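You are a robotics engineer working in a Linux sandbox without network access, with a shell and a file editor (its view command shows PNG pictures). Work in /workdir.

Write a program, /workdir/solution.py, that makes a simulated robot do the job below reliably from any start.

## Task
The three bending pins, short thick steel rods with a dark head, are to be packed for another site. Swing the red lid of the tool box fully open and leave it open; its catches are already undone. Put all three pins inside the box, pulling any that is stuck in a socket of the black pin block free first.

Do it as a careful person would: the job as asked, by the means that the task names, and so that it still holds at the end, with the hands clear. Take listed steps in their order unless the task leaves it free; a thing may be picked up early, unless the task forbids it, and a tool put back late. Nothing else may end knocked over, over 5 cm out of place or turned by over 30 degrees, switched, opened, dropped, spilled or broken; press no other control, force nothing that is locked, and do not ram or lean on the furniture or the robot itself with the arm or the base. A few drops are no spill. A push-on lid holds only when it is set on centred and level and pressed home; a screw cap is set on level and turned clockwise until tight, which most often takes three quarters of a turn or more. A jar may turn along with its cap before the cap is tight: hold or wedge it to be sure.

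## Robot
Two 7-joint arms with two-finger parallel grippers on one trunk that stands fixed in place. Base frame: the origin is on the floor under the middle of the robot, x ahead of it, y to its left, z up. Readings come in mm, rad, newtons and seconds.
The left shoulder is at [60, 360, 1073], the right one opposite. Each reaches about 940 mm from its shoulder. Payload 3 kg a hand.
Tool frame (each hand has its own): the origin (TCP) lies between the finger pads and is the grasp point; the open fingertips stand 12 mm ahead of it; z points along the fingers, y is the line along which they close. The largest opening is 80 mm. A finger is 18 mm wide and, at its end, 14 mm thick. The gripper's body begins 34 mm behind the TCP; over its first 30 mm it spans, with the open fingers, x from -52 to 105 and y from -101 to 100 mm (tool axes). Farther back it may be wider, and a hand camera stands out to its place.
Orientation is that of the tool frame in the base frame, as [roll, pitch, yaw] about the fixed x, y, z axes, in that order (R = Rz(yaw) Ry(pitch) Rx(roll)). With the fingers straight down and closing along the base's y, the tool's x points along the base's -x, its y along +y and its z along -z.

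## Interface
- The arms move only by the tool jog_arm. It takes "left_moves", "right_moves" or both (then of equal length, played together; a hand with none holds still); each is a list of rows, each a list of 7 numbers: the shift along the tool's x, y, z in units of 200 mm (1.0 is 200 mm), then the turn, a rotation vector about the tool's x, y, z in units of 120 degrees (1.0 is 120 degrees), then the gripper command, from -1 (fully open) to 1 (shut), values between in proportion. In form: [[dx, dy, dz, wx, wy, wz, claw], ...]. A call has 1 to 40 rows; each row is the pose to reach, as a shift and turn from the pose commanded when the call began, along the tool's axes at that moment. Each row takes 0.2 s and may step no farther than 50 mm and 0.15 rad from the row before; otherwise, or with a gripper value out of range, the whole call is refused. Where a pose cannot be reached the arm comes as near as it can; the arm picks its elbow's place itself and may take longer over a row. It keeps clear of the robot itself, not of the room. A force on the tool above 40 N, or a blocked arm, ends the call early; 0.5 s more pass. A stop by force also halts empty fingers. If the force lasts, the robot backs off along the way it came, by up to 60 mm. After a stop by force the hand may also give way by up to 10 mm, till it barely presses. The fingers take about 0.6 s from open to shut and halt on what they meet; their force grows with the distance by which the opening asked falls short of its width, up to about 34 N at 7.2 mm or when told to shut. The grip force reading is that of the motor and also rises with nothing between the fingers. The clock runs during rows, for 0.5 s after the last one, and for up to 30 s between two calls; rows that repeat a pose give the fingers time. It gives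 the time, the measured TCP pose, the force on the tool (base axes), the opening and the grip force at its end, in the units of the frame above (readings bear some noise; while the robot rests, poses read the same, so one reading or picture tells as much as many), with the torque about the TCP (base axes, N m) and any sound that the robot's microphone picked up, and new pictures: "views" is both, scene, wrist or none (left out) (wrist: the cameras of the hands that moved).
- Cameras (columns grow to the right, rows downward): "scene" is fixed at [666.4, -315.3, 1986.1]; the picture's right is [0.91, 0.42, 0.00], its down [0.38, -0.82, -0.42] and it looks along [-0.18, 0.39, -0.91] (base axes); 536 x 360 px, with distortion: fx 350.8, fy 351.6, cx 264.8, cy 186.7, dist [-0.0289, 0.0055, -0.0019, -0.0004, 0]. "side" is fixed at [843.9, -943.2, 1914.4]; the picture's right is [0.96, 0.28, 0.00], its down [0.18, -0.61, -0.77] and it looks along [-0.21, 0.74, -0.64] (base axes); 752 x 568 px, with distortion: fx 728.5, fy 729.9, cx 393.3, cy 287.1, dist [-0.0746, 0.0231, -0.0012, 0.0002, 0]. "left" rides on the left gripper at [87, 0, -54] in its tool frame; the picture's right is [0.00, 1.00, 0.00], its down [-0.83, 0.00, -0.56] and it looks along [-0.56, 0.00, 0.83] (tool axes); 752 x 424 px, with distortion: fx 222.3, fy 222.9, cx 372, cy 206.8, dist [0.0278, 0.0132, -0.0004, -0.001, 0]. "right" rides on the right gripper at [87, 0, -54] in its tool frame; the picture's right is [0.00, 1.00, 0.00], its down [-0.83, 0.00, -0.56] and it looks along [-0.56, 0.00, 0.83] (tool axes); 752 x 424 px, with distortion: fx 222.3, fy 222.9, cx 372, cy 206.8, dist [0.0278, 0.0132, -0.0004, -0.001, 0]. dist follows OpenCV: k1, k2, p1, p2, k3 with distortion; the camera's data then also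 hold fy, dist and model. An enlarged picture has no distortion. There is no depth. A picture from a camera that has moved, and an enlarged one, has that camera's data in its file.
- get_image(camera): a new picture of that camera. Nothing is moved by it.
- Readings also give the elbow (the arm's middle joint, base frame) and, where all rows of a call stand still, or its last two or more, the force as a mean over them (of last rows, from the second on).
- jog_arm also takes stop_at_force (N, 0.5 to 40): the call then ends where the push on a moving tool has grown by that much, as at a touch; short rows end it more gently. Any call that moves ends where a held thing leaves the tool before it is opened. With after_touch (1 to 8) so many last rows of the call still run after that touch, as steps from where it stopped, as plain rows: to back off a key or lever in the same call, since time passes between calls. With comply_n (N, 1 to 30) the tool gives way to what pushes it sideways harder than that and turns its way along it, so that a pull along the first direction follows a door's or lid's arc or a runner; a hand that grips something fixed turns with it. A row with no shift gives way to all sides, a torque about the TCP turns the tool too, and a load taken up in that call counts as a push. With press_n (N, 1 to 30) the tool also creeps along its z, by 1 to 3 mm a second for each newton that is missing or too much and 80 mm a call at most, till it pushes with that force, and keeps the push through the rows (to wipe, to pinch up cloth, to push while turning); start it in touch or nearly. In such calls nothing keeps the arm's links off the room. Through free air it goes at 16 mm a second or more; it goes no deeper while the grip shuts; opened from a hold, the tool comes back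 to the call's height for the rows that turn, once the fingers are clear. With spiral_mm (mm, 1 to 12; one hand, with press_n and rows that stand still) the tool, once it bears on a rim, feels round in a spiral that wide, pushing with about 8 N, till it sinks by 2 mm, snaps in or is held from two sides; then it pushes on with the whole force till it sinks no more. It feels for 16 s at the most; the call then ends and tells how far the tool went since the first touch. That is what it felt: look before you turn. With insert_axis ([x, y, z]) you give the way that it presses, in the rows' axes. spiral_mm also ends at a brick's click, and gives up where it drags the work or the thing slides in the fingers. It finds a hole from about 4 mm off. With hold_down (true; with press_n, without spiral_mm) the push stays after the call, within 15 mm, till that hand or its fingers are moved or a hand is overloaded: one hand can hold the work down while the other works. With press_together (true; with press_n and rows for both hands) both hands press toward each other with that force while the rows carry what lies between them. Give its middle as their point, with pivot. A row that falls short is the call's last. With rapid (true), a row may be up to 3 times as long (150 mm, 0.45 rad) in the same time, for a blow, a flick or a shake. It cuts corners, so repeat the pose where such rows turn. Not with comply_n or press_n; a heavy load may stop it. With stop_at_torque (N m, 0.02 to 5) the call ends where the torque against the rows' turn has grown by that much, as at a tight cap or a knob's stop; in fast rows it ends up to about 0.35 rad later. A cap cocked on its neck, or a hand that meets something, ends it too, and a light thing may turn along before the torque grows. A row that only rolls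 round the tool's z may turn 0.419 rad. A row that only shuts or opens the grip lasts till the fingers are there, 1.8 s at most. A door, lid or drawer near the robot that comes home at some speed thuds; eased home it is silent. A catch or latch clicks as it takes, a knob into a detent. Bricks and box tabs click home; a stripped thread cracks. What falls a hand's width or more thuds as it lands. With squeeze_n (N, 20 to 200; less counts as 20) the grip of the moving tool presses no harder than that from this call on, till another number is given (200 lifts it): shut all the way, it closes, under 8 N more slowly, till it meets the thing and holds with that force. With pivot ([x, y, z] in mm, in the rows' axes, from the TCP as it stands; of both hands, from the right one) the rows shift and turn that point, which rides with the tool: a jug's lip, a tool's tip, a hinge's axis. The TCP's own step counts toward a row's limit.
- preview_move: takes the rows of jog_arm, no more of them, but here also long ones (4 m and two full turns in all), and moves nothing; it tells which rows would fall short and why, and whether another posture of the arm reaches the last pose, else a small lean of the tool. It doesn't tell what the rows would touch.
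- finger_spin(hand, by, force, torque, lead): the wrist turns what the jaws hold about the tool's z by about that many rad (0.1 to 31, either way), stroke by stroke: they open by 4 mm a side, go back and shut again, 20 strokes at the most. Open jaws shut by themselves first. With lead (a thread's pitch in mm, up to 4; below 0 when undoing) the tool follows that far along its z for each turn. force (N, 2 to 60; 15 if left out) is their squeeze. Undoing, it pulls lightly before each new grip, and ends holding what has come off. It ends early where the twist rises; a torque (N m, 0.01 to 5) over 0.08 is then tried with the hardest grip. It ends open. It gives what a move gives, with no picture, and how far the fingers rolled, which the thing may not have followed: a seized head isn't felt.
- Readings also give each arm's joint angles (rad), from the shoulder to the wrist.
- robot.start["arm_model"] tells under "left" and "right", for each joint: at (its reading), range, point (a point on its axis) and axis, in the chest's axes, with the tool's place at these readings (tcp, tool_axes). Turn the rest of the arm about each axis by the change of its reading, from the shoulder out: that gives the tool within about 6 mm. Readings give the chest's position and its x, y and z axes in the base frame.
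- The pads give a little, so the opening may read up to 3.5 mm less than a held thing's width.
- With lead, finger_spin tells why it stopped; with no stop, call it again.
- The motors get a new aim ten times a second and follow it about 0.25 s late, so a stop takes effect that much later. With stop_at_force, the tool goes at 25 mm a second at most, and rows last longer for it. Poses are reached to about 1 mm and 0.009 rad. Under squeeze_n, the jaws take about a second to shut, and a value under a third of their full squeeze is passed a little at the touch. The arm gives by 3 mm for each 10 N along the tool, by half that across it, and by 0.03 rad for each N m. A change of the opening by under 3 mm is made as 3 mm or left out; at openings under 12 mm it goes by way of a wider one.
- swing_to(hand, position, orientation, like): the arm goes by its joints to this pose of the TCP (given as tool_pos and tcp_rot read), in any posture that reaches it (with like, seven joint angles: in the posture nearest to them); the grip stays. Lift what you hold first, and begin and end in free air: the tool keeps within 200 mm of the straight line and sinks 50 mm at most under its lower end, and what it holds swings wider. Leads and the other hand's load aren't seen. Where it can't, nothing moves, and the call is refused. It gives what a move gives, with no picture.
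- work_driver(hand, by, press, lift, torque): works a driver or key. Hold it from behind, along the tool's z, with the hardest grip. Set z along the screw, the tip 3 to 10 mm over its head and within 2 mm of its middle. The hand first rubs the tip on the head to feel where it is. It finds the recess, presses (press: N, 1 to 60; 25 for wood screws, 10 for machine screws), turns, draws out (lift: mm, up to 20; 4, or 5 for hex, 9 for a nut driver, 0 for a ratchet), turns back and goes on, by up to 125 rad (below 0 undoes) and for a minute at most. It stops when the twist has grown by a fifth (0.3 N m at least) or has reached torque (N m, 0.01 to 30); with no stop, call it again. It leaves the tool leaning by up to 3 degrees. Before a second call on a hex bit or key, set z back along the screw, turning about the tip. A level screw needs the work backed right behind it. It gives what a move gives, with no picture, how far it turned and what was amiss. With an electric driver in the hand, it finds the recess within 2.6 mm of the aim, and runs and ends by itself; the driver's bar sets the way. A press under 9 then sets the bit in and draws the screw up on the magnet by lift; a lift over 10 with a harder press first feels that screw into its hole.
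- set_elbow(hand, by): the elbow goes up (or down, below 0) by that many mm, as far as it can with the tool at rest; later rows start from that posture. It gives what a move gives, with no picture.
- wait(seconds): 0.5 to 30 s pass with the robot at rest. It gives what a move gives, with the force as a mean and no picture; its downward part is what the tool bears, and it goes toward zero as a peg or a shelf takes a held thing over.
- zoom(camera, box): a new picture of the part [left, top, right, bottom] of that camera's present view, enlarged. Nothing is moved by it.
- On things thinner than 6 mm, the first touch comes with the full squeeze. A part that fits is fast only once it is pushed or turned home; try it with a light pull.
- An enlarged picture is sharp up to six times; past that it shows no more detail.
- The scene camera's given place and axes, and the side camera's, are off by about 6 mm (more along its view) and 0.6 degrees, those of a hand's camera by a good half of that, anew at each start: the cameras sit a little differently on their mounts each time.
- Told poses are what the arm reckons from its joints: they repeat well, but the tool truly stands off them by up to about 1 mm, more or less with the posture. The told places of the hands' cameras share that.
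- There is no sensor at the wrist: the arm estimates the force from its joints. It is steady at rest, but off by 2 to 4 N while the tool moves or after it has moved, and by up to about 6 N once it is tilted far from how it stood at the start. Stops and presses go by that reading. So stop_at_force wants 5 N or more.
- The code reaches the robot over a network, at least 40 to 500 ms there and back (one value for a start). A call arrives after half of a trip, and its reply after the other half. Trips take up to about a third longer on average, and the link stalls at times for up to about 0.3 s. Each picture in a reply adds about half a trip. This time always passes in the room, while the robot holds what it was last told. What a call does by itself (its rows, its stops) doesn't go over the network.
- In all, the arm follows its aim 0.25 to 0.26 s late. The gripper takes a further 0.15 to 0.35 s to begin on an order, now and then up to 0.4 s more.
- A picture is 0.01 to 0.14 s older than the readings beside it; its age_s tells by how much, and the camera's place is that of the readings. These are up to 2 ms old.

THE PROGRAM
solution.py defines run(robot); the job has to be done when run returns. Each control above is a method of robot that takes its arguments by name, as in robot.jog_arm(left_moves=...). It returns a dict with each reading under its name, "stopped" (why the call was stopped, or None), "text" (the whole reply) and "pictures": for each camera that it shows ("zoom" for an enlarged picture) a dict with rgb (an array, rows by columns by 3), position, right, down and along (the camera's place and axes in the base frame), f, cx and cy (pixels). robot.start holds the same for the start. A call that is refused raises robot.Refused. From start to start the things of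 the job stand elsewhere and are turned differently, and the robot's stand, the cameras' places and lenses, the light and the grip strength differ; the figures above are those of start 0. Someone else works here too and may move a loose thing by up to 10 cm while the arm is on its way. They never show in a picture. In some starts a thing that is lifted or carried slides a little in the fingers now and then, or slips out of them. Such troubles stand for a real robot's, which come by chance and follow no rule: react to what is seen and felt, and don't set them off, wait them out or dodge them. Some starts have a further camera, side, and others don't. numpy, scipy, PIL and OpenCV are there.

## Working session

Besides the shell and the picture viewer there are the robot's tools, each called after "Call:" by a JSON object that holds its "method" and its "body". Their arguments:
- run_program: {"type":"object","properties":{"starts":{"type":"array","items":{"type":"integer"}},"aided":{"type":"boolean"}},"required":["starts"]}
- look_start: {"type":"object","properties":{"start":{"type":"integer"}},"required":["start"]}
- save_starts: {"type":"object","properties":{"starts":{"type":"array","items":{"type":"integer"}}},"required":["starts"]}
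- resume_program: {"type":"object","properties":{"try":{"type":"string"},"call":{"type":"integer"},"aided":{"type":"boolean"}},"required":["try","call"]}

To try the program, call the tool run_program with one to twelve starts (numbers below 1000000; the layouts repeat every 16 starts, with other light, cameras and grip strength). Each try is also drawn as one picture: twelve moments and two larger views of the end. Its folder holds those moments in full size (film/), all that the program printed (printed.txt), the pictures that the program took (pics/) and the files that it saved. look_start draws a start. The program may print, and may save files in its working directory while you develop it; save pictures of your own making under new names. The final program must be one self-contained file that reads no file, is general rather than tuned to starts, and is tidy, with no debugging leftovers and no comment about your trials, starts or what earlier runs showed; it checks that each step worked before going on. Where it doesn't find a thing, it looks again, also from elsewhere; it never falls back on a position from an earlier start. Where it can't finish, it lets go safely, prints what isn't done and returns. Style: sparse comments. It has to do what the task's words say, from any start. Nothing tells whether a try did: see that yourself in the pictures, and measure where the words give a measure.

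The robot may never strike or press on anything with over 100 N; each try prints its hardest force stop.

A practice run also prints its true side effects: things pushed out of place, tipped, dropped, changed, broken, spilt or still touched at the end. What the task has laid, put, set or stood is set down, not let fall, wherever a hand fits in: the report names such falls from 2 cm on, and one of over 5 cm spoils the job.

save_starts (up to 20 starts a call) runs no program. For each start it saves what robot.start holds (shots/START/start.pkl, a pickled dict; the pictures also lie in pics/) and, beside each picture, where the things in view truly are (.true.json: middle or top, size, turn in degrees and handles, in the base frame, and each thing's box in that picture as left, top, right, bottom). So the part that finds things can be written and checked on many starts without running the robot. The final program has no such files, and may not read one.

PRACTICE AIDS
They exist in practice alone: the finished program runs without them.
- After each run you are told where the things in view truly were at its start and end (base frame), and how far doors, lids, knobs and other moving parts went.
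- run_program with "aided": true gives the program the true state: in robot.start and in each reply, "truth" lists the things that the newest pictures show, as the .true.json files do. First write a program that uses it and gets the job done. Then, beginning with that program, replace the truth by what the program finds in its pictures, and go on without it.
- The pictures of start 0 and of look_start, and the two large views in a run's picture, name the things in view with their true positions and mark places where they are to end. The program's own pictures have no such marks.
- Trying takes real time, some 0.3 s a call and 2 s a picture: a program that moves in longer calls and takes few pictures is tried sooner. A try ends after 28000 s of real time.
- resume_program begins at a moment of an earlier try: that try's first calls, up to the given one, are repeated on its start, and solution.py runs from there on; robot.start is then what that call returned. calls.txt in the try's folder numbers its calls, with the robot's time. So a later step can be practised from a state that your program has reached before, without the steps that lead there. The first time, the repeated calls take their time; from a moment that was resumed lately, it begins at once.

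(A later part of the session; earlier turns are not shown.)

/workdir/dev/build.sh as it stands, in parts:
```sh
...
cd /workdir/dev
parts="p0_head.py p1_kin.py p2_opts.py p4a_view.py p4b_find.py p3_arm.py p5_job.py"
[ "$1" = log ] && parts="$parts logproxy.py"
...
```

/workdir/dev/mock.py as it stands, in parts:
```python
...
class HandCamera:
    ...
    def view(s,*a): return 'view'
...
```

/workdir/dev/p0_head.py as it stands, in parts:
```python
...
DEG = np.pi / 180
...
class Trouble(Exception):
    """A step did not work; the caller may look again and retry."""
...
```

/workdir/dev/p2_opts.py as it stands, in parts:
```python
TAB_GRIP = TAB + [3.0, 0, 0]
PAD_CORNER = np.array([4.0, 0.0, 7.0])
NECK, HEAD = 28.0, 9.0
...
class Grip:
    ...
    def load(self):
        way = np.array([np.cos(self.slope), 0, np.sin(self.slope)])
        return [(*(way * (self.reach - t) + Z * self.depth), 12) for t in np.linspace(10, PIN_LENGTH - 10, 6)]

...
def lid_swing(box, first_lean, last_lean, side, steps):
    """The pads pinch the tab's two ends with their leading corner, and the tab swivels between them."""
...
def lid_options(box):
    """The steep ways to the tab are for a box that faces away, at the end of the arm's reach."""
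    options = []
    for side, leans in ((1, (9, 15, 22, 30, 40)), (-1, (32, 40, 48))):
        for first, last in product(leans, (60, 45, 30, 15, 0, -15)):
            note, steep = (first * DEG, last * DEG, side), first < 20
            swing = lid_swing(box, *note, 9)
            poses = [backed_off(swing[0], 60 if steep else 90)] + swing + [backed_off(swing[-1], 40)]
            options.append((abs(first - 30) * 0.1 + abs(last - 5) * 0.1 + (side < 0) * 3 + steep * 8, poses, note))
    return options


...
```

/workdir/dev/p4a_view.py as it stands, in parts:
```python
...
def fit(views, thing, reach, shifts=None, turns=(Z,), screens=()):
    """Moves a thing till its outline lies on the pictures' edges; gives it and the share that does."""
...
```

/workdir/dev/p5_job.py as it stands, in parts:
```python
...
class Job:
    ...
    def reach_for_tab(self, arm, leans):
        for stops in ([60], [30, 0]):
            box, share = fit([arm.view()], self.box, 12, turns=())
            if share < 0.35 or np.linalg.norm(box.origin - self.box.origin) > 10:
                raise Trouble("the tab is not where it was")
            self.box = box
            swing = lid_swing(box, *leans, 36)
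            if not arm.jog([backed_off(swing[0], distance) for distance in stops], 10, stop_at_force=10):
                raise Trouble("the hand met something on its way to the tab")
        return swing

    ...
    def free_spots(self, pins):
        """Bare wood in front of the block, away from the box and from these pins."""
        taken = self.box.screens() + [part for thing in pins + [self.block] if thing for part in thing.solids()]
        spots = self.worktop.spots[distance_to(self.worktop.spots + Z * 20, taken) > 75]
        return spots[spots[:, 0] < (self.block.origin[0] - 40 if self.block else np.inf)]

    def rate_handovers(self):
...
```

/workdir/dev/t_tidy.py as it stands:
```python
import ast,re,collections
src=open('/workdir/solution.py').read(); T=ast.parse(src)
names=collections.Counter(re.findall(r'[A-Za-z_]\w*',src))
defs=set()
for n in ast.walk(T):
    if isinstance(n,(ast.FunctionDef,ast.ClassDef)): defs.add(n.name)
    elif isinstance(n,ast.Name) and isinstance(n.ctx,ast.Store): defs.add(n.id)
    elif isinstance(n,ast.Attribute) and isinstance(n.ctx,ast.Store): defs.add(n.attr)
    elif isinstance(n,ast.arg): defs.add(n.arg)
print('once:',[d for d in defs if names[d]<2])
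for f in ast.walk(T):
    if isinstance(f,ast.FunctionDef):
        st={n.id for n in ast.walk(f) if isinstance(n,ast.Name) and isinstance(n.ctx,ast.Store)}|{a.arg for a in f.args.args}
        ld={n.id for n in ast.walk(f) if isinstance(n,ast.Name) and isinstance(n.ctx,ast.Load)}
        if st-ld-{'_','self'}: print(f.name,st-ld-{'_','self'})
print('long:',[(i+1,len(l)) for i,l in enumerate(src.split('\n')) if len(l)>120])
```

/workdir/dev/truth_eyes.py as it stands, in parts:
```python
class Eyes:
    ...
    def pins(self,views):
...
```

```bash
cd /workdir/dev; python3 events.py '027_*' | cut -c1-150 | grep -v "r lay \[\|l lay \[" | head -40; python3 showlog.py 027_start1169 | grep "reach_for_tab" | cut -c1-140 | sed -n '1,4p;49,56p';  python3 showlog.py 027_start1156 | grep "reach_for_tab" | cut -c1-140
```

```text
027_start1153 cpu 94 max 15
   3 l take_stock [(520, -267, 910), (698, -180, 965), (698, -80, 965)]
   22 r lay  [ 618. -613. 1056.] -> [ 624. -624.  943.] [1. 2. 2.] stopped in row 20 (right hand): the force on the tool changed by as mu
   61 r fetch_pin/pick/pull_free LOST [ 520. -276.  914.] -> [ 520. -276.  940.] [ 0.  0. -2.] stopped in row 6 (right hand): the held thing left the 
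   68 l take_stock [(518, -267, 911), (609, -267, 911), (698, -180, 965)]
   125 l fetch_pin/pick/pull_free LOST [ 517. -277.  916.] -> [ 517. -278.  941.] [-0.  0. -1.] stopped in row 5 (left hand): the held thing left the 
   133 l take_stock [(445, 83, 914), (478, 31, 915), (519, -268, 910)]
027_start1156 cpu 40 max 9
   6 l take_stock [(520, -217, 910), (698, -130, 965), (698, -30, 965)]
   21 l open_lid/reach_for_tab  [ 636.  168. 1095.] -> [ 625.  164. 1046.] [0. 1. 3.] stopped in row 7 (left hand): the force on the tool changed by a
027_start1169 cpu 125 max 14
   4 l take_stock [(520, -267, 910), (698, -180, 965), (698, -80, 965)]
   23 r lay  [ 617. -614. 1057.] -> [ 624. -625.  943.] [ 0. -1. -0.] stopped in row 20 (right hand): the force on the tool changed by as mu
   38 r open_lid/reach_for_tab  [ 338.  107. 1093.] -> [ 352.  100. 1046.] [-1. -3.  2.] stopped in row 8 (right hand): the force on the tool changed 
   52 r open_lid/reach_for_tab  [ 339.  107. 1094.] -> [ 352.   98. 1046.] [ 0. -2.  2.] stopped in row 8 (right hand): the force on the tool changed 
   70 r open_lid/reach_for_tab  [ 339.  113. 1094.] -> [ 351.  103. 1046.] [-1. -1.  2.] stopped in row 8 (right hand): the force on the tool changed 
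   86 r open_lid/reach_for_tab  [ 339.  106. 1093.] -> [ 352.   98. 1046.] [ 0. -1.  3.] stopped in row 8 (right hand): the force on the tool changed 
   105 r open_lid/reach_for_tab  [ 339.  106. 1094.] -> [ 352.   99. 1046.] [ 1. -1.  3.] stopped in row 8 (right hand): the force on the tool changed
   120 l open_lid/reach_for_tab  [ 339.  107. 1094.] -> [ 352.  101. 1045.] [-0. -2.  2.] stopped in row 8 (left hand): the force on the tool changed 
   136 r open_lid/reach_for_tab  [ 339.  109. 1094.] -> [ 351.  100. 1045.] [-0. -1.  1.] stopped in row 8 (right hand): the force on the tool changed
   154 r open_lid/reach_for_tab  [ 339.  107. 1094.] -> [ 352.  107. 1046.] [-1. -2.  3.] stopped in row 8 (right hand): the force on the tool changed
   173 r open_lid/reach_for_tab  [ 339.  113. 1094.] -> [ 353.  107. 1046.] [-2. -1.  2.] stopped in row 8 (right hand): the force on the tool changed
   190 r open_lid/reach_for_tab  [ 339.  114. 1094.] -> [ 353.  108. 1045.] [1. 0. 1.] stopped in row 8 (right hand): the force on the tool changed by
   210 r open_lid/reach_for_tab  [ 340.  108. 1093.] -> [ 352.  108. 1045.] [-2. -2.  1.] stopped in row 7 (right hand): the force on the tool changed
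   223 r open_lid/reach_for_tab  [ 340.  109. 1095.] -> [ 354.  101. 1046.] [-0. -2.  2.] stopped in row 8 (right hand): the force on the tool changed
35  get_ r attempt/next_step/open_lid/reach_for_tab cpu0.0 [[698, -180, 965], [608, -276, 910], [520, -267, 910]]
36 93.3 jog_ r attempt/next_step/open_lid/reach_for_tab cpu0.1 p[ 338  107 1093] F[0 0 1] op79.7 n1
37  get_ r attempt/next_step/open_lid/reach_for_tab cpu0.0 [[698, -180, 965], [608, -276, 910], [520, -267, 910]]
38 96.7 jog_ r attempt/next_step/open_lid/reach_for_tab cpu0.1 p[ 352  100 1046] F[-1 -3  2] op79.7 n8 STOP stopped in row 8 (right hand): t
235  get_ l attempt/next_step/open_lid/reach_for_tab cpu0.0 [[698, -180, 965], [608, -276, 910], [520, -267, 910]]
236 470.4 jog_ l attempt/next_step/open_lid/reach_for_tab cpu0.1 p[ 340  119 1094] F[ 0 -1  1] op80.0 n1
237  get_ l attempt/next_step/open_lid/reach_for_tab cpu0.0 [[698, -180, 965], [608, -276, 910], [520, -267, 910]]
238 473.7 jog_ l attempt/next_step/open_lid/reach_for_tab cpu0.1 p[ 356  118 1036] F[0 0 2] op80.0 n8
18  get_ l attempt/next_step/open_lid/reach_for_tab cpu0.0 [[698, -130, 965], [698, -30, 965], [520, -217, 910]]
19 43.9 jog_ l attempt/next_step/open_lid/reach_for_tab cpu0.1 p[ 636  168 1095] F[1 1 0] op80.0 n1
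20  get_ l attempt/next_step/open_lid/reach_for_tab cpu0.0 [[698, -130, 965], [698, -30, 965], [520, -217, 910]]
21 47.2 jog_ l attempt/next_step/open_lid/reach_for_tab cpu0.1 p[ 625  164 1046] F[0 1 3] op80.0 n7 STOP stopped in row 7 (left hand): the f
31  get_ l attempt/next_step/open_lid/reach_for_tab cpu0.0 [[698, -130, 965], [698, -30, 965], [520, -217, 910]]
32 69.4 jog_ l attempt/next_step/open_lid/reach_for_tab cpu0.1 p[ 642  180 1096] F[ 0 -1  2] op80.0 n1
33  get_ l attempt/next_step/open_lid/reach_for_tab cpu0.0 [[698, -130, 965], [698, -30, 965], [520, -217, 910]]
34 72.7 jog_ l attempt/next_step/open_lid/reach_for_tab cpu0.1 p[ 630  177 1037] F[-2 -2  2] op80.0 n7
```

```bash
cd /workdir/dev; python3 - <<'E'
def sub(f,a,b):
    s=open(f).read(); assert s.count(a)==1,(f,a,s.count(a)); open(f,'w').write(s.replace(a,b))
sub('p2_opts.py','PAD_CORNER =','STEEP = 20 * DEG\nPAD_CORNER =')
sub('p2_opts.py','side), first < 20','side), first * DEG < STEEP')
sub('p5_job.py','''            box, share = fit([arm.view()], self.box, 12, turns=())
            if share < 0.35 or np.linalg.norm(box.origin - self.box.origin) > 10:
                raise Trouble("the tab is not where it was")
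            self.box = box
            swing = lid_swing(box, *leans, 36)
''','''            if leans[0] > STEEP:  # from more steeply above, the lid hides its tab
                box, share = fit([arm.view()], self.box, 12, turns=())
                if share < 0.35 or np.linalg.norm(box.origin - self.box.origin) > 10:
                    raise Trouble("the tab is not where it was")
                self.box = box
            swing = lid_swing(self.box, *leans, 36)
''')
sub('p5_job.py','''        """Bare wood in front of the block, away from the box and from these pins."""''','''        """Bare wood in front of the block and not far past it, away from the box and from these pins."""''')
sub('p5_job.py','''        return spots[spots[:, 0] < (self.block.origin[0] - 40 if self.block else np.inf)]
''','''        if not self.block:
            return spots
        reach = np.linalg.norm(self.block.origin - self.box.origin) + 150
        return spots[(spots[:, 0] < self.block.origin[0] - 40) & (np.linalg.norm(spots - self.box.origin, axis=1) < reach)]
''')
E
python3 - <<'E'
import pickle
L=pickle.load(open('/workdir/runs/027_start1169/log.pkl','rb'))['log']
print({(o['name'],tuple(o['centre']),tuple(o.get('size',()))) for x in L[:30] for o in x[3].get('truth',[]) if -720<o['centre'][1]<-480 and 500<o['centre'][0]<760})
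E
ls ../runs/027_start1169/pics | grep png | head -12 | tr '\n' ' '
```

```text
{('bending pin', (602.0, -594.0, 1025.0), (26.0, 23.0, 115.0)), ('parts scale tare button', (742.0, -685.0, 919.0), ()), ('sanding block', (578.0, -590.0, 915.0), (110.0, 62.0, 30.0)), ('sanding block', (566.0, -638.0, 915.0), (110.0, 62.0, 30.0)), ('bending pin', (610.0, -602.0, 1044.0), (26.0, 23.0, 115.0)), ('bending pin', (608.0, -598.0, 1033.0), (26.0, 23.0, 115.0)), ('bending pin', (612.0, -603.0, 931.0), (26.0, 23.0, 115.0))}
000_left.png 000_right.png 000_scene.png 000_side.png 005_left.png 010_right.png 012_right.png 016_right.png 018_right.png 037_right.png 045_right.png 047_right.png 
```

```bash
cd /workdir/dev && ls && cat build.sh && wc -l p*.py && ./build.sh final && python3 t_tidy.py
```

```text
base.py
build.sh
cands0.pkl
cands1.pkl
common.py
data.py
dbg.py
events.py
final_024.py
firsts.pkl
fmt.sh
geo.py
kin0.py
lidviews.pkl
logproxy.py
m1.txt
m2.txt
mock.py
mockrun.py
mont.py
onlevel.txt
p0_head.py
p1_kin.py
p2_opts.py
p3_arm.bak
p3_arm.low
p3_arm.py
p4a_view.py
p4b_find.bak
p4b_find.py
p5_job.bak
p5_job.py
pinviews0.pkl
pinviews1.pkl
probe1.py
probe2.py
probe3.py
probe4.py
reach.py
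replay.py
showlog.py
t_body.py
t_cand.py
t_cand2.py
t_cand3.py
t_cand4.py
t_clut.py
t_col.py
t_col2.py
t_col3.py
t_col4.py
t_col5.py
t_f5.py
t_f6.py
t_f7.py
t_f8.py
t_find1.py
t_find2.py
t_find3.py
t_find4.py
t_fit1.py
t_fit2.py
t_grips.py
t_h.py
t_lay.py
t_lid.py
t_lid2.py
t_lid3.py
t_lid4.py
t_m1.py
t_m2.py
t_m3.py
t_m4.py
t_m5.py
t_map.py
t_off.py
t_off2.py
t_p1.py
t_p2.py
t_p3.py
t_pad0.py
t_pad1.py
t_r1.py
t_r2.py
t_r3.py
t_route.py
t_route2.py
t_shape.py
t_shape2.py
t_shape3.py
t_slide.py
t_slips.py
t_st.py
t_st2.py
t_tab.py
t_tab2.py
t_tidy.py
t_v.py
t_wt.py
t_wt2.py
truth_eyes.py
util.py
#!/bin/bash
cd /workdir/dev
parts="p0_head.py p1_kin.py p2_opts.py p4a_view.py p4b_find.py p3_arm.py p5_job.py"
[ "$1" = log ] && parts="$parts logproxy.py"
python3 - $parts <<'PY'
import sys,ast
s='\n\n\n'.join(open(f).read().strip('\n') for f in sys.argv[1:])+'\n'
ast.parse(s); open('/workdir/solution.py','w').write(s); print(s.count('\n'),'lines')
PY
[ -n "$2" ] && sed -i "s/^CHAOS=0/CHAOS=$2/" /workdir/solution.py
true
  227 p0_head.py
  168 p1_kin.py
  183 p2_opts.py
  137 p3_arm.py
  166 p4a_view.py
  248 p4b_find.py
  521 p5_job.py
   23 probe1.py
   34 probe2.py
   20 probe3.py
   52 probe4.py
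 1779 total
1656 lines
once: ['run']
long: [(1445, 123)]
```

```bash
cd /workdir/dev && cat p5_job.py
```

```text
SURVEY = [(620, -330, 180), (600, -60, 180), (640, -200, -90), (480, -200, 180), (560, -520, 180),
          (560, 200, 180), (560, 450, 180)]
TRUNK = solid([-90, 0, 1200], [110, 45, 500])
CLUTTER_HEIGHT = 270.0
BOX_SHIFT = 28.0
FINGER_ROOM = 38.0


class Job:
    def __init__(self, robot):
        self.robot, self.reply = robot, robot.start
        self.rng = np.random.default_rng(1)
        self.arms = [Arm(self, "right"), Arm(self, "left")]
        self.overviews = [arm.view(robot.start) for arm in self.arms]
        self.box = self.block = self.worktop = self.handovers = self.box_home = None
        self.loose, self.packed = [], []
        self.failed_picks, self.failed_lays, self.lost_at = [], [], []
        self.stock_taken = self.searched = self.box_shifted = False
        self.swings = self.relays = self.nudges = 0

    @property
    def bench(self):
        return self.box.origin[2] if self.box else BENCH

    @property
    def holder(self):
        return next((arm for arm in self.arms if arm.grip), None)

    def other(self, arm):
        return self.arms[1 - self.arms.index(arm)]

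    # Getting about

    def room(self, arm, box=None, without=(), alone=False):
        """Whatever stands behind the job's things counts as a wall."""
        things = [box or self.box, self.block] + [pin for pin in self.loose if pin not in without]
        solids = [part for thing in things if thing for part in thing.solids()]
        farthest = max([650] + [centre[0] + np.abs(axes[0]) @ half for centre, axes, half in solids])
        back = max(farthest + 30, self.block.origin[0] + 120) if self.block else farthest + 120
        solids += [TRUNK, solid([back + 500, 0, self.bench], [500, 2000, CLUTTER_HEIGHT]),
                   solid([back + 540, 0, 1200], [500, 2000, 1000])]
        other = self.other(arm)
        centres, radii = other.chain.spheres(other.posture[None], other.chain.hand_spheres(80)[0])
        return Room(self.bench, solids, (centres[0] + Z * 5000 * alone, radii), self.worktop)

    def hazard(self, places):
        """An empty hand keeps high over the clutter; a pin is carried low and over bare wood."""
        height = places[:, 2] - self.bench
        if not self.holder:
            return 1 + 3 * ramp(height, 260, 120)
        x, y, _ = self.box.local(places).T
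        over_lid = ramp(np.maximum(np.abs(x + 170) - 70, np.abs(y) - BOX_HALF[1]), 50, 0)
        off_bench = ramp(self.worktop.margin(places), 110, 10) * ~self.box.covers(places)
        by_clutter = ramp(self.worktop.clearance(places - Z * height[:, None]), 140, 40)
        return 1 + (height / 150) ** 2 + 3 * over_lid + 4 * by_clutter + 20 * off_bench

    def plans(self, arm, options, rooms, opening, **how):
        if not options:
            return []
        return best_plans(arm.chain, options, rooms, arm.chain.hand_spheres(opening), self.rng, arm.posture, **how)

    def travel(self, arm, plans):
        """Swings to the first posture of the best plan that has a clear way, and gives that plan."""
        room, grip = self.room(arm), arm.grip
        hand = arm.chain.hand_spheres(arm.opening, grip.load() if grip else ())
        for plan in plans:
            router = Router(arm.chain, hand, room, self.hazard, [arm.posture, plan.postures[0]])
            hops = router.find(self.rng)
            if hops is None:
                continue
            arm.parked = False
            for hop in (router.eased(hops, self.rng) if grip else hops)[1:]:
                there = arm.swing(hop)
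                if grip:
                    self.check_hold(arm)
                if not there:
                    raise Trouble(f"the {arm.side} arm was stopped on its way")
            return plan
        raise Trouble(f"the {arm.side} arm has no clear way")

    def park(self, arm):
        if not arm.parked:
            place = np.array([280.0, -470.0 * arm.chain.mirror, 1380.0])
            options = [(0, [(place, hand_frame(yaw * DEG))], None) for yaw in range(0, 360, 45)]
            self.travel(arm, self.plans(arm, options, self.room(arm), 80))
            arm.parked = True

    def look(self, target, yaws, distance):
        options = look_options(target, yaws, distance)
        arms = sorted(self.arms, key=lambda arm: np.linalg.norm(arm.chain.point[0] - target) + 120 * arm.parked)
        for arm in [self.holder] if self.holder else arms:
            if self.plans(arm, options, self.room(arm, alone=True), 80):
                self.park(self.other(arm))
                self.travel(arm, self.plans(arm, options, self.room(arm), 80))
                if not arm.grip and arm.opening < 75:
                    arm.set_fingers(80)
                return arm.view()
        raise Trouble("no arm can look there")

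    def look_at_box(self, from_behind=False):
        box = self.box
        yaws = [(abs(k) * 0.1, box.yaw + np.pi * from_behind + k * DEG) for k in (0, -25, 25, -50, 50)]
        yaws += [(cost + 12, yaw + np.pi) for cost, yaw in yaws]
        if box.lid:
            return self.look(box.on_body([-20, 0, RIM]), yaws, 360)
        return self.look(box.on_body([20, 0, LID_TOP]), yaws, 280)

    def look_over_bench(self, places):
        """Gives a picture of each place that an arm can look at."""
        for x, y, yaw in places:
            yaws = [(abs(k) * 0.15, (yaw + k) * DEG) for k in (0, -20, 20, -45, 45)]
            try:
                yield self.look(np.array([x, y, self.bench]), yaws, 430)
            except Trouble as trouble:
                print("Skipping a look:", trouble)

    # Finding things

    def place_box(self, box):
        if self.box:
            self.packed = [Pin(box.on_body(self.box.local(pin.top)), box.axes @ self.box.axes.T @ pin.way)
                           for pin in self.packed]
            if np.linalg.norm(box.origin - self.box.origin) > 15:
                self.handovers = None
        self.box = box

    def find_box(self):
        """Gives a near picture of the box; searches the bench if it is not where it was."""
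        self.box = self.box or spot_box(self.overviews, self.bench)
        if self.box and not self.block:
            self.block = spot_block(self.overviews, self.box)
        elsewhere = self.look_over_bench(SURVEY[::-1])
        for _ in SURVEY:
            box = None
            if self.box:
                view = self.look_at_box()
                if box := refind_box(view, self.box):
                    self.place_box(box)
                    return view
                box = spot_box([view], self.bench)
            if not box and (view := next(elsewhere, None)):
                box = spot_box([view], self.bench)
            if box:
                self.place_box(box)
        raise Trouble("the tool box was not found")

    def take_stock(self):
        view = self.find_box()
        if not self.worktop:
            self.overviews.append(view)
        if self.box.lid > LID_UPRIGHT and not self.holder:
            seen = packed_pins([view], self.box)
            if len(seen) < len(self.packed):
                seen = max(seen, packed_pins([self.look_at_box(from_behind=True)], self.box), key=len)
            self.packed = seen
        self.stock_taken = True

    def find_pins(self):
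        views = []
        places = [(*place[:2], yaw) for place in self.lost_at for yaw in (180, -90, 90)]
        for view in self.look_over_bench(places + SURVEY):
            views.append(view)
            if len(views) >= 2:
                self.loose = self.pins_seen(views)
                if sum(self.failures(pin.middle, self.arms) < 2 for pin in self.loose) + len(self.packed) >= PINS:
                    break
        if not self.worktop:
            self.worktop = Worktop(self.overviews + views, self.box, self.loose + [self.block])
        self.lost_at, self.searched = [], True

    def pins_seen(self, views):
        if not self.worktop or not self.block:
            self.block = spot_block(views, self.box) or self.block
        standing = standing_pins(views, self.box, self.block) if self.block else []
        screens = self.box.screens() + [part for pin in standing for part in pin.solids()]
        lying = lying_pins(views, screens, self.block, BENCH_MIDDLE + Z * (self.bench + LYING_HEIGHT), BENCH_HALF)
        return standing + [pin for pin in lying if not self.block or pin.middle[0] < self.block.origin[0] + 110]

    def note_lost_pin(self, place):
        self.lost_at = [place]
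        self.stock_taken = self.searched = False

    # The lid

    def lid_plans(self, arm, **how):
        angles = [self.box.lid, *np.linspace(self.box.lid, LID_OPEN, 9), LID_OPEN]
        rooms = [self.room(arm, replace(self.box, lid=angle), **how) for angle in angles]
        return self.plans(arm, lid_options(self.box), rooms, 80, with_fingers=False, tries=24)

    def open_lid(self):
        arm = max(self.arms, key=lambda one: best_score(self.lid_plans(one, alone=True)))
        self.park(self.other(arm))
        plan = self.travel(arm, self.lid_plans(arm))
        self.stock_taken = False
        if not self.swings:
            self.box_home = self.box.origin
        try:
            if arm.opening < 78:
                arm.set_fingers(80)
            swing = self.reach_for_tab(arm, plan.note)
            arm.set_fingers(0, squeeze_n=20)
            self.swing_lid(arm, swing)
            self.box = self.box.opened
            self.swings += 1
        finally:
            arm.set_fingers(80)
            arm.jog([backed_off(arm.aim, 40 if self.box.lid == LID_OPEN else 90)])

    def reach_for_tab(self, arm, leans):
        for stops in ([60], [30, 0]):
            if leans[0] > STEEP:  # from more steeply above, the lid hides its tab
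                box, share = fit([arm.view()], self.box, 12, turns=())
                if share < 0.35 or np.linalg.norm(box.origin - self.box.origin) > 10:
                    raise Trouble("the tab is not where it was")
                self.box = box
            swing = lid_swing(self.box, *leans, 36)
            if not arm.jog([backed_off(swing[0], distance) for distance in stops], 10, stop_at_force=10):
                raise Trouble("the hand met something on its way to the tab")
        return swing

    def swing_lid(self, arm, swing):
        """If the hand is stopped before the lid stands upright, it eases the lid back."""
        for first in range(1, len(swing), 7):
            if abs(arm.opening - 2 * TAB_HALF[1]) > 5:
                raise Trouble("the tab is not in the fingers")
            if not arm.jog(swing[first:first + 7], 13, stop_at_force=18):
                reached = np.argmin([np.linalg.norm(place - arm.aim[0]) for place, _ in swing])
                if np.interp(reached, [0, len(swing) - 1], [self.box.lid, LID_OPEN]) > LID_UPRIGHT:
                    return
                arm.jog(swing[reached::-1], 13, stop_at_force=18)
                raise Trouble("the lid did not follow")

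    def make_room_for_lid(self):
        """The lid rests on something behind the box, so the box is slid forward a little."""
        options = wall_options(self.box, self.box_home + heading(self.box.yaw) * BOX_SHIFT - self.box.origin)

        def plans(arm, **how):
            return self.plans(arm, options, self.room(arm, **how), APPROACH_OPENING, with_fingers=False)

        arm = max(self.arms, key=lambda one: best_score(plans(one, alone=True)))
        self.park(self.other(arm))
        poses = self.travel(arm, plans(arm)).poses
        arm.set_fingers(APPROACH_OPENING)
        self.stock_taken = False
        try:
            if not arm.jog(poses[1:2], 10, stop_at_force=10):
                raise Trouble("the hand met something on its way to the box's wall")
            arm.set_fingers(0, squeeze_n=200)
            if not 0.5 < arm.opening < 12:
                raise Trouble("the fingers missed the box's wall")
            self.box_shifted = True
            arm.jog(poses[2:3], 5, stop_at_force=35)
            self.box = self.box.moved((arm.aim[0] - poses[1][0]) * [1, 1, 0], np.zeros(3))
        finally:
            arm.set_fingers(APPROACH_OPENING)
            arm.jog([raised(arm.aim, 60)])

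    # The pins

    def check_hold(self, arm):
        if not arm.grip:
            raise Trouble("the pin slipped out of the fingers")

    def failures(self, place, arms, within=20):
        return sum(arm in arms and np.linalg.norm(tried - place) < within for arm, tried in self.failed_picks)

    def pick_plans(self, arm, pin, without=(), **how):
        """Grips with the fingers clear of the clutter come first; after a failure, others get their turn."""
        variety, options = 15 * self.failures(pin.middle, [arm]), []
        for cost, poses, grip in pick_options(pin):
            place, frame = poses[2]
            gap = self.worktop.clearance(place + np.outer([-1, 1], frame[:, 1]) * (APPROACH_OPENING / 2 + 7)).min()
            options.append((cost + 40 * ramp(gap, 30, 0) + variety * self.rng.random(), poses, grip))
        return self.plans(arm, options, self.room(arm, without=[pin, *without], **how), APPROACH_OPENING)

    def pins_behind_lid(self):
        """Pins that could hardly be taken once the lid is open, and are better moved now."""
        def room(pin, **how):
            plans = (plan for arm in self.arms for plan in self.pick_plans(arm, pin, alone=True, **how))
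            return max((plan.gap for plan in plans), default=0)

        return [pin for pin in self.loose if self.relays < PINS and self.failures(pin.middle, self.arms) < 2
                and (later := room(pin, box=self.box.opened, without=self.loose)) < 9 and room(pin) > later + 4]

    def nudge_plans(self, arm, pin, **how):
        """Pushes into the open, for a lying pin that has no room for the fingers beside it."""
        room, options = self.room(arm, without=[pin], **how), []
        gap = room.gap_at(pin.middle[None])
        if pin.upright or gap > FINGER_ROOM + 15 * self.failures(pin.middle, self.arms):
            return []
        for cost, poses, pushed in nudge_options(pin):
            ends = np.array([pushed.top, pushed.at(PIN_LENGTH)])
            track = np.linspace(poses[1][0], ends + Z * 10, 20).reshape(-1, 3)
            new_gap = room.gap_at(np.linspace(pushed.middle, pushed.middle + Z * 200, 5))
            if new_gap > gap + 15 and room.gap_at(track) > 5 and self.worktop.margin(ends).min() > 35:
                options.append((cost - 0.4 * min(new_gap, 90), poses, pushed))
        return self.plans(arm, options, room, 0, tries=6)

    def box_plans(self, arm, grip, **how):
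        options = box_options(self.box, grip, self.packed + self.failed_lays, arm.chain.point[0])
        return self.plans(arm, options, self.room(arm, **how), RELEASE_OPENING, tries=8)

    def free_spots(self, pins):
        """Bare wood in front of the block and not far past it, away from the box and from these pins."""
        taken = self.box.screens() + [part for thing in pins + [self.block] if thing for part in thing.solids()]
        spots = self.worktop.spots[distance_to(self.worktop.spots + Z * 20, taken) > 75]
        if not self.block:
            return spots
        reach = np.linalg.norm(self.block.origin - self.box.origin) + 150
        return spots[(spots[:, 0] < self.block.origin[0] - 40) & (np.linalg.norm(spots - self.box.origin, axis=1) < reach)]

    def rate_handovers(self):
        """How well the arm that best reaches into the box could take a pin at each spot and yaw."""
        how = dict(box=self.box.opened, without=self.loose, alone=True)
        packer = max(self.arms, key=lambda arm: best_score(self.box_plans(arm, LEVEL_GRIP, **how)))
        options = []
        for spot, yaw in product(self.free_spots([]), YAWS):
            pin = bench_option(0, spot, yaw * DEG, LEVEL_GRIP)[2]
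            for pitch in PITCHES:
                cost, poses, _ = lying_option(pin, False, pitch, 0, LEVEL_GRIP.reach)
                options.append((cost, poses[:3], (*spot[:2], yaw % 180)))
        plans = self.plans(packer, options, self.room(packer, **how), APPROACH_OPENING, tries=4, keep=None)
        return {plan.note: plan.score for plan in plans[::-1]}

    def relay_plans(self, arm, grip, without):
        """Places on the bench from which the pin can be taken to the box."""
        self.handovers = self.handovers or self.rate_handovers()
        others = [pin for pin in self.loose + self.failed_lays if pin not in without]
        options = []
        for spot in self.free_spots(others):
            cost = (8 * ramp(self.worktop.margin(spot), 200, 80) + 12 * self.failures(spot, self.arms, 70)
                    + 8 * ramp(self.worktop.clearance(spot[None])[0], 130, 75))
            options += [bench_option(cost - score, spot, yaw * DEG, grip) for yaw in YAWS
                        if (score := self.handovers.get((*spot[:2], yaw % 180))) is not None]
        return self.plans(arm, options, self.room(arm, without=without, alone=True), RELEASE_OPENING, tries=6)

    def lay_plans(self, arm, grip, without=(), **how):
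        """Into the box if there is room to spare, else onto the bench to be gripped anew."""
        lays = self.box_plans(arm, grip, **how)
        yield from (plan for plan in lays if self.relays > 1 or plan.gap > 7 and crowding(plan.note, self.packed) < 5)
        yield from self.relay_plans(arm, grip, without)
        yield from lays

    def choose_pin(self, pins):
        """The arm and the pin that are easiest, best without a hand-over by way of the bench; or None."""
        choices = []
        for arm in self.arms:
            picks = []
            for pin in pins:
                picks += [(plan.score - 80 * self.failures(pin.middle, [arm]), plan.note, pin)
                          for plan in self.pick_plans(arm, pin, alone=True)[:1]]
            for score, grip, pin in sorted(picks, key=lambda pick: -pick[0]):
                if lay := next(self.lay_plans(arm, grip, [pin], alone=True), None):
                    choices.append((score + 100 * self.box.covers(lay.note.middle), arm, pin))
                    break
        return best_choice(choices)

    def fetch_pin(self):
        nudges = [(plan.score, arm, pin) for arm, pin in product(self.arms, self.loose)
                  for plan in self.nudge_plans(arm, pin, alone=True)]
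        if nudges and self.nudges < 3:
            self.nudge(*best_choice(nudges))
        elif self.relays < 3 * PINS and (choice := self.choose_pin(self.loose)):
            self.pick(*choice)
        else:
            raise Trouble("no pin can be taken to the box")

    def nudge(self, arm, pin):
        self.nudges += 1
        self.park(self.other(arm))
        plan = self.travel(arm, self.nudge_plans(arm, pin))
        arm.set_fingers(0, squeeze_n=20)
        self.loose.remove(pin)
        self.lost_at, self.searched = [plan.note.middle], False
        arm.jog(plan.poses[1:3], 10, stop_at_force=9)
        arm.jog([raised(arm.aim, 60)])

    def pick(self, arm, pin):
        self.park(self.other(arm))
        plans = self.pick_plans(arm, pin)
        self.failed_picks.append((arm, pin.middle))
        plan = self.travel(arm, plans)
        arm.set_fingers(APPROACH_OPENING)
        self.loose.remove(pin)
        poses, self.searched = plan.poses, False
        try:
            for stage in (1, 2):
                poses = self.aim_at_pin(arm, pin, plan)
                if not arm.jog(poses[1:stage + 1], 10, stop_at_force=9) and not arm.is_at(poses[2], 5):
                    raise Trouble("the hand met something on its way to the pin")
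            arm.set_fingers(0, squeeze_n=200)
            if not plan.note.fits(arm.opening):
                raise Trouble("the fingers did not close on the pin alone")
            arm.grip = plan.note
            self.pull_free(arm, poses[2:])
        except Trouble:
            arm.grip, self.lost_at = None, [pin.middle]
            arm.set_fingers(APPROACH_OPENING)
            arm.jog([poses[1], poses[0]] if arm.is_at(poses[2], 30) else [poses[0]])
            raise
        self.failed_picks.pop()

    def aim_at_pin(self, arm, pin, plan):
        """The plan's poses, put right by a picture from close by."""
        seen = refind_pin(arm.view(), pin, self.box, self.block)
        if seen is None or any(np.linalg.norm(seen.middle - other.middle) < 20 for other in self.loose):
            raise Trouble("the pin is not where it was")
        shift, sine = seen.middle - pin.middle, np.cross(pin.way, seen.way)[2] * np.sign(pin.way @ seen.way)
        if np.linalg.norm(np.cross(shift, pin.way)) > 14 or np.linalg.norm(shift) > 25 or abs(sine) > 0.17:
            self.loose.append(seen)
            raise Trouble("the pin has been moved")
        spin = turn(Z, sine)
        return [(seen.middle + spin @ (place - pin.middle), spin @ frame) for place, frame in plan.poses]

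    def pull_free(self, arm, poses):
        """Lifts the pin straight up, and twists it to and fro if it sticks."""
        for twist in (0, 10, -10, 15, -15):
            way = [(place, turn(Z, twist * DEG) @ frame) for place, frame in poses[1:]]
            if twist:
                arm.jog([(arm.aim[0] + Z * 4, way[0][1])], 4)
            arm.jog([pose for pose in way if pose[0][2] > arm.aim[0][2]], 6, stop_at_force=34)
            self.check_hold(arm)
            if arm.is_at(way[-1], 9):
                return
        arm.jog([poses[0]], 6, stop_at_force=15)
        raise Trouble("the pin did not come free")

    def lay(self, arm, plans):
        plan = self.travel(arm, plans)
        in_box = self.box.covers(plan.note.middle)
        if in_box:
            view = arm.view()
            box, share = best_fit([fit([view], self.box, reach) for reach in (12, 110)])
            if share < 0.45 or np.linalg.norm(box.origin - self.box.origin) > 12:
                self.stock_taken = False
                raise Trouble("the box is not where it was")
        try:
            down = arm.jog(plan.poses[1:], 8, stop_at_force=25)
            self.check_hold(arm)
            if not down and not arm.is_at(plan.poses[-1], 16, 0.3):
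                self.failed_lays.append(plan.note)
                raise Trouble("the pin met something on its way down")
            arm.grip = None
            arm.set_fingers(RELEASE_OPENING + 4 * (arm.opening > 22))
        finally:
            arm.jog([raised(arm.aim, plan.poses[0][0][2] - arm.aim[0][2])], 15)
        self.failed_lays, self.relays = [], 0 if in_box else self.relays + 1
        self.check_laid(arm.view(), plan.note, in_box)

    def check_laid(self, view, pin, in_box):
        if not in_box:
            self.loose.append(refind_pin(view, pin, self.box, self.block) or pin)
            return
        near = [seen for seen in packed_pins([view], self.box) if np.linalg.norm(seen.middle - pin.middle) < 30]
        self.packed.append(pin)
        self.stock_taken = bool(near and self.loose)

    # The whole

    def next_step(self):
        """Does what is due; gives False when nothing is left that could be done."""
        if not self.stock_taken:
            self.take_stock()
        elif self.holder:
            self.lay(self.holder, self.lay_plans(self.holder, self.holder.grip))
        elif len(self.loose) + len(self.packed) < PINS and not self.searched:
            self.find_pins()
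        elif LID_UPRIGHT < self.box.lid < LID_OPEN and self.swings and not self.box_shifted:
            self.make_room_for_lid()
        elif self.box.lid < (LID_OPEN if self.swings < 2 else LID_UPRIGHT):
            if choice := self.choose_pin(self.pins_behind_lid()):
                self.pick(*choice)
            else:
                self.open_lid()
        elif self.loose:
            self.fetch_pin()
        else:
            return False
        return True

    def let_go(self, arm):
        options = [bench_option(np.linalg.norm(spot - arm.aim[0]) * 0.05, spot, yaw * DEG, arm.grip)
                   for spot, yaw in product(self.free_spots(self.loose + self.failed_lays), YAWS)]
        self.lay(arm, self.plans(arm, options, self.room(arm), RELEASE_OPENING, tries=4))

    def attempt(self, step, *arguments):
        """Gives the step's result, or None if it ran into trouble."""
        try:
            return step(*arguments)
        except (Trouble, self.robot.Refused) as trouble:
            print("Trouble:", trouble)
            return None

    def do(self):
        setbacks = 0
        for _ in range(70):
            going = self.attempt(self.next_step)
            setbacks += going is None
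            if going is False or setbacks >= 16:
                break
        for _ in range(3):
            if self.holder:
                self.attempt(self.let_go, self.holder)
        for arm in self.arms * 2:
            if not arm.grip:
                self.attempt(self.park, arm)
        self.report()

    def report(self):
        undone = []
        if not self.box or self.box.lid < LID_OPEN:
            undone.append("the lid is not fully open")
        if len(self.packed) < PINS:
            undone.append(f"only {len(self.packed)} of the {PINS} pins are in the box")
        if not all(arm.parked for arm in self.arms):
            undone.append("the hands are not clear")
        print("Not done: " + "; ".join(undone) if undone else "Done: the lid is open and the pins are in the box")


def run(robot):
    Job(robot).do()
```

```bash
cd /workdir/dev && python3 - <<'E'
s=open('p5_job.py').read()
old='''        reach = np.linalg.norm(self.block.origin - self.box.origin) + 150
        return spots[(spots[:, 0] < self.block.origin[0] - 40) & (np.linalg.norm(spots - self.box.origin, axis=1) < reach)]
'''
new='''        near = np.linalg.norm(spots - self.box.origin, axis=1) < np.linalg.norm(self.block.origin - self.box.origin) + 150
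        return spots[near & (spots[:, 0] < self.block.origin[0] - 40)]
'''
new='''        block, box = self.block.origin, self.box.origin
        near = np.linalg.norm(spots - box, axis=1) < np.linalg.norm(block - box) + 150
        return spots[near & (spots[:, 0] < block[0] - 40)]
'''
assert old in s
open('p5_job.py','w').write(s.replace(old,new))
E
./build.sh final && python3 t_tidy.py; cat mockrun.py; cat t_m4.py; cat fmt.sh; nproc
```

```text
1657 lines
once: ['run']
long: []
exec(''.join(open(f'/workdir/dev/{f}.py').read()+'\n' for f in ['p0_head','p1_kin','p2_opts','p4a_view','p4b_find','p3_arm','p5_job','mock']))
def traced(name,fmt):
    f=getattr(Job,name)
    def g(self,*a,**k):
        r=f(self,*a,**k); out.append(fmt(self,a,r)); return r
    setattr(Job,name,g)
last={}
ot=Job.travel
def tr(self,arm,plans):
    p=ot(self,arm,plans); last['p']=p; last['a']=arm.side[0]; return p
Job.travel=tr
traced('open_lid',lambda s,a,r:f"lid{last['a']}{np.round(np.array(last['p'].note)/[DEG,DEG,1]).astype(int)}g{last['p'].gap:.0f}")
traced('pick',lambda s,a,r:f"|{last['a']}({last['p'].note.slope/DEG:.0f},{last['p'].note.reach:.0f})g{last['p'].gap:.0f}")
traced('make_room_for_lid',lambda s,a,r:f"shift{last['a']}g{last['p'].gap:.0f}")
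def fl(s,a,_):
    r=last['p'].note; return (f"box({s.box.local(r.middle)[1]:.0f})" if s.box.covers(r.middle) else f"relay({r.middle[0]:.0f},{r.middle[1]:.0f})")+f"g{last['p'].gap:.0f}"
traced('lay',fl)
def print2(*a): out.append(' '.join(map(str,a))[:60]) if not str(a[0]).startswith('Done') else None
import builtins; print=print2
def go(i,box=None,edit=None):
    global M,out
    out=[]; M=Mock(i,box); t0=time.time()
    if edit: edit(M)
    run(M)
    builtins.print(i,sum(bool(M.box.covers(p.middle)) for p in M.pins),f'{M.t:.0f}s cpu{time.time()-t0:.0f}',*out,'#',M.near(),flush=True)
if __name__=='__main__':
    for i in map(int,sys.argv[1:] or range(16)): go(i)
exec(open('/workdir/dev/t_m3.py').read().split("\nif __name__=='__main__':\n  for")[0])
def sample(seed):
    r=np.random.default_rng(seed); i=seed%16; M=Mock(i)
    while True:
        b=Box(M.block.origin+[r.uniform(-240,-110),r.uniform(180,450),0],r.uniform(-np.pi,np.pi)); f=feats(M,b)
        if f['block']>15 and f['catch']>5 and f['clut']>5 and f['edge']>-65: return i,b,f
if __name__=='__main__':
  for seed in map(int,sys.argv[1:]):
    i,b,f=sample(seed)
    builtins.print(f's{seed}',b.origin[:2].round(),round(b.yaw/DEG),{k:int(f[k]) for k in('block','lidpin','lidclut')},end=' ')
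    go(i,b)
sed 's/\(Trouble: no pin can be taken to the box \)\+/NOPIN /; s/\(Trouble: the right arm has no clear way \)\+/NOWAY /; s/box([-0-9]*)/B/g; s/g14//g; s/{.*}//' | cut -c1-${1:-200}
2
```

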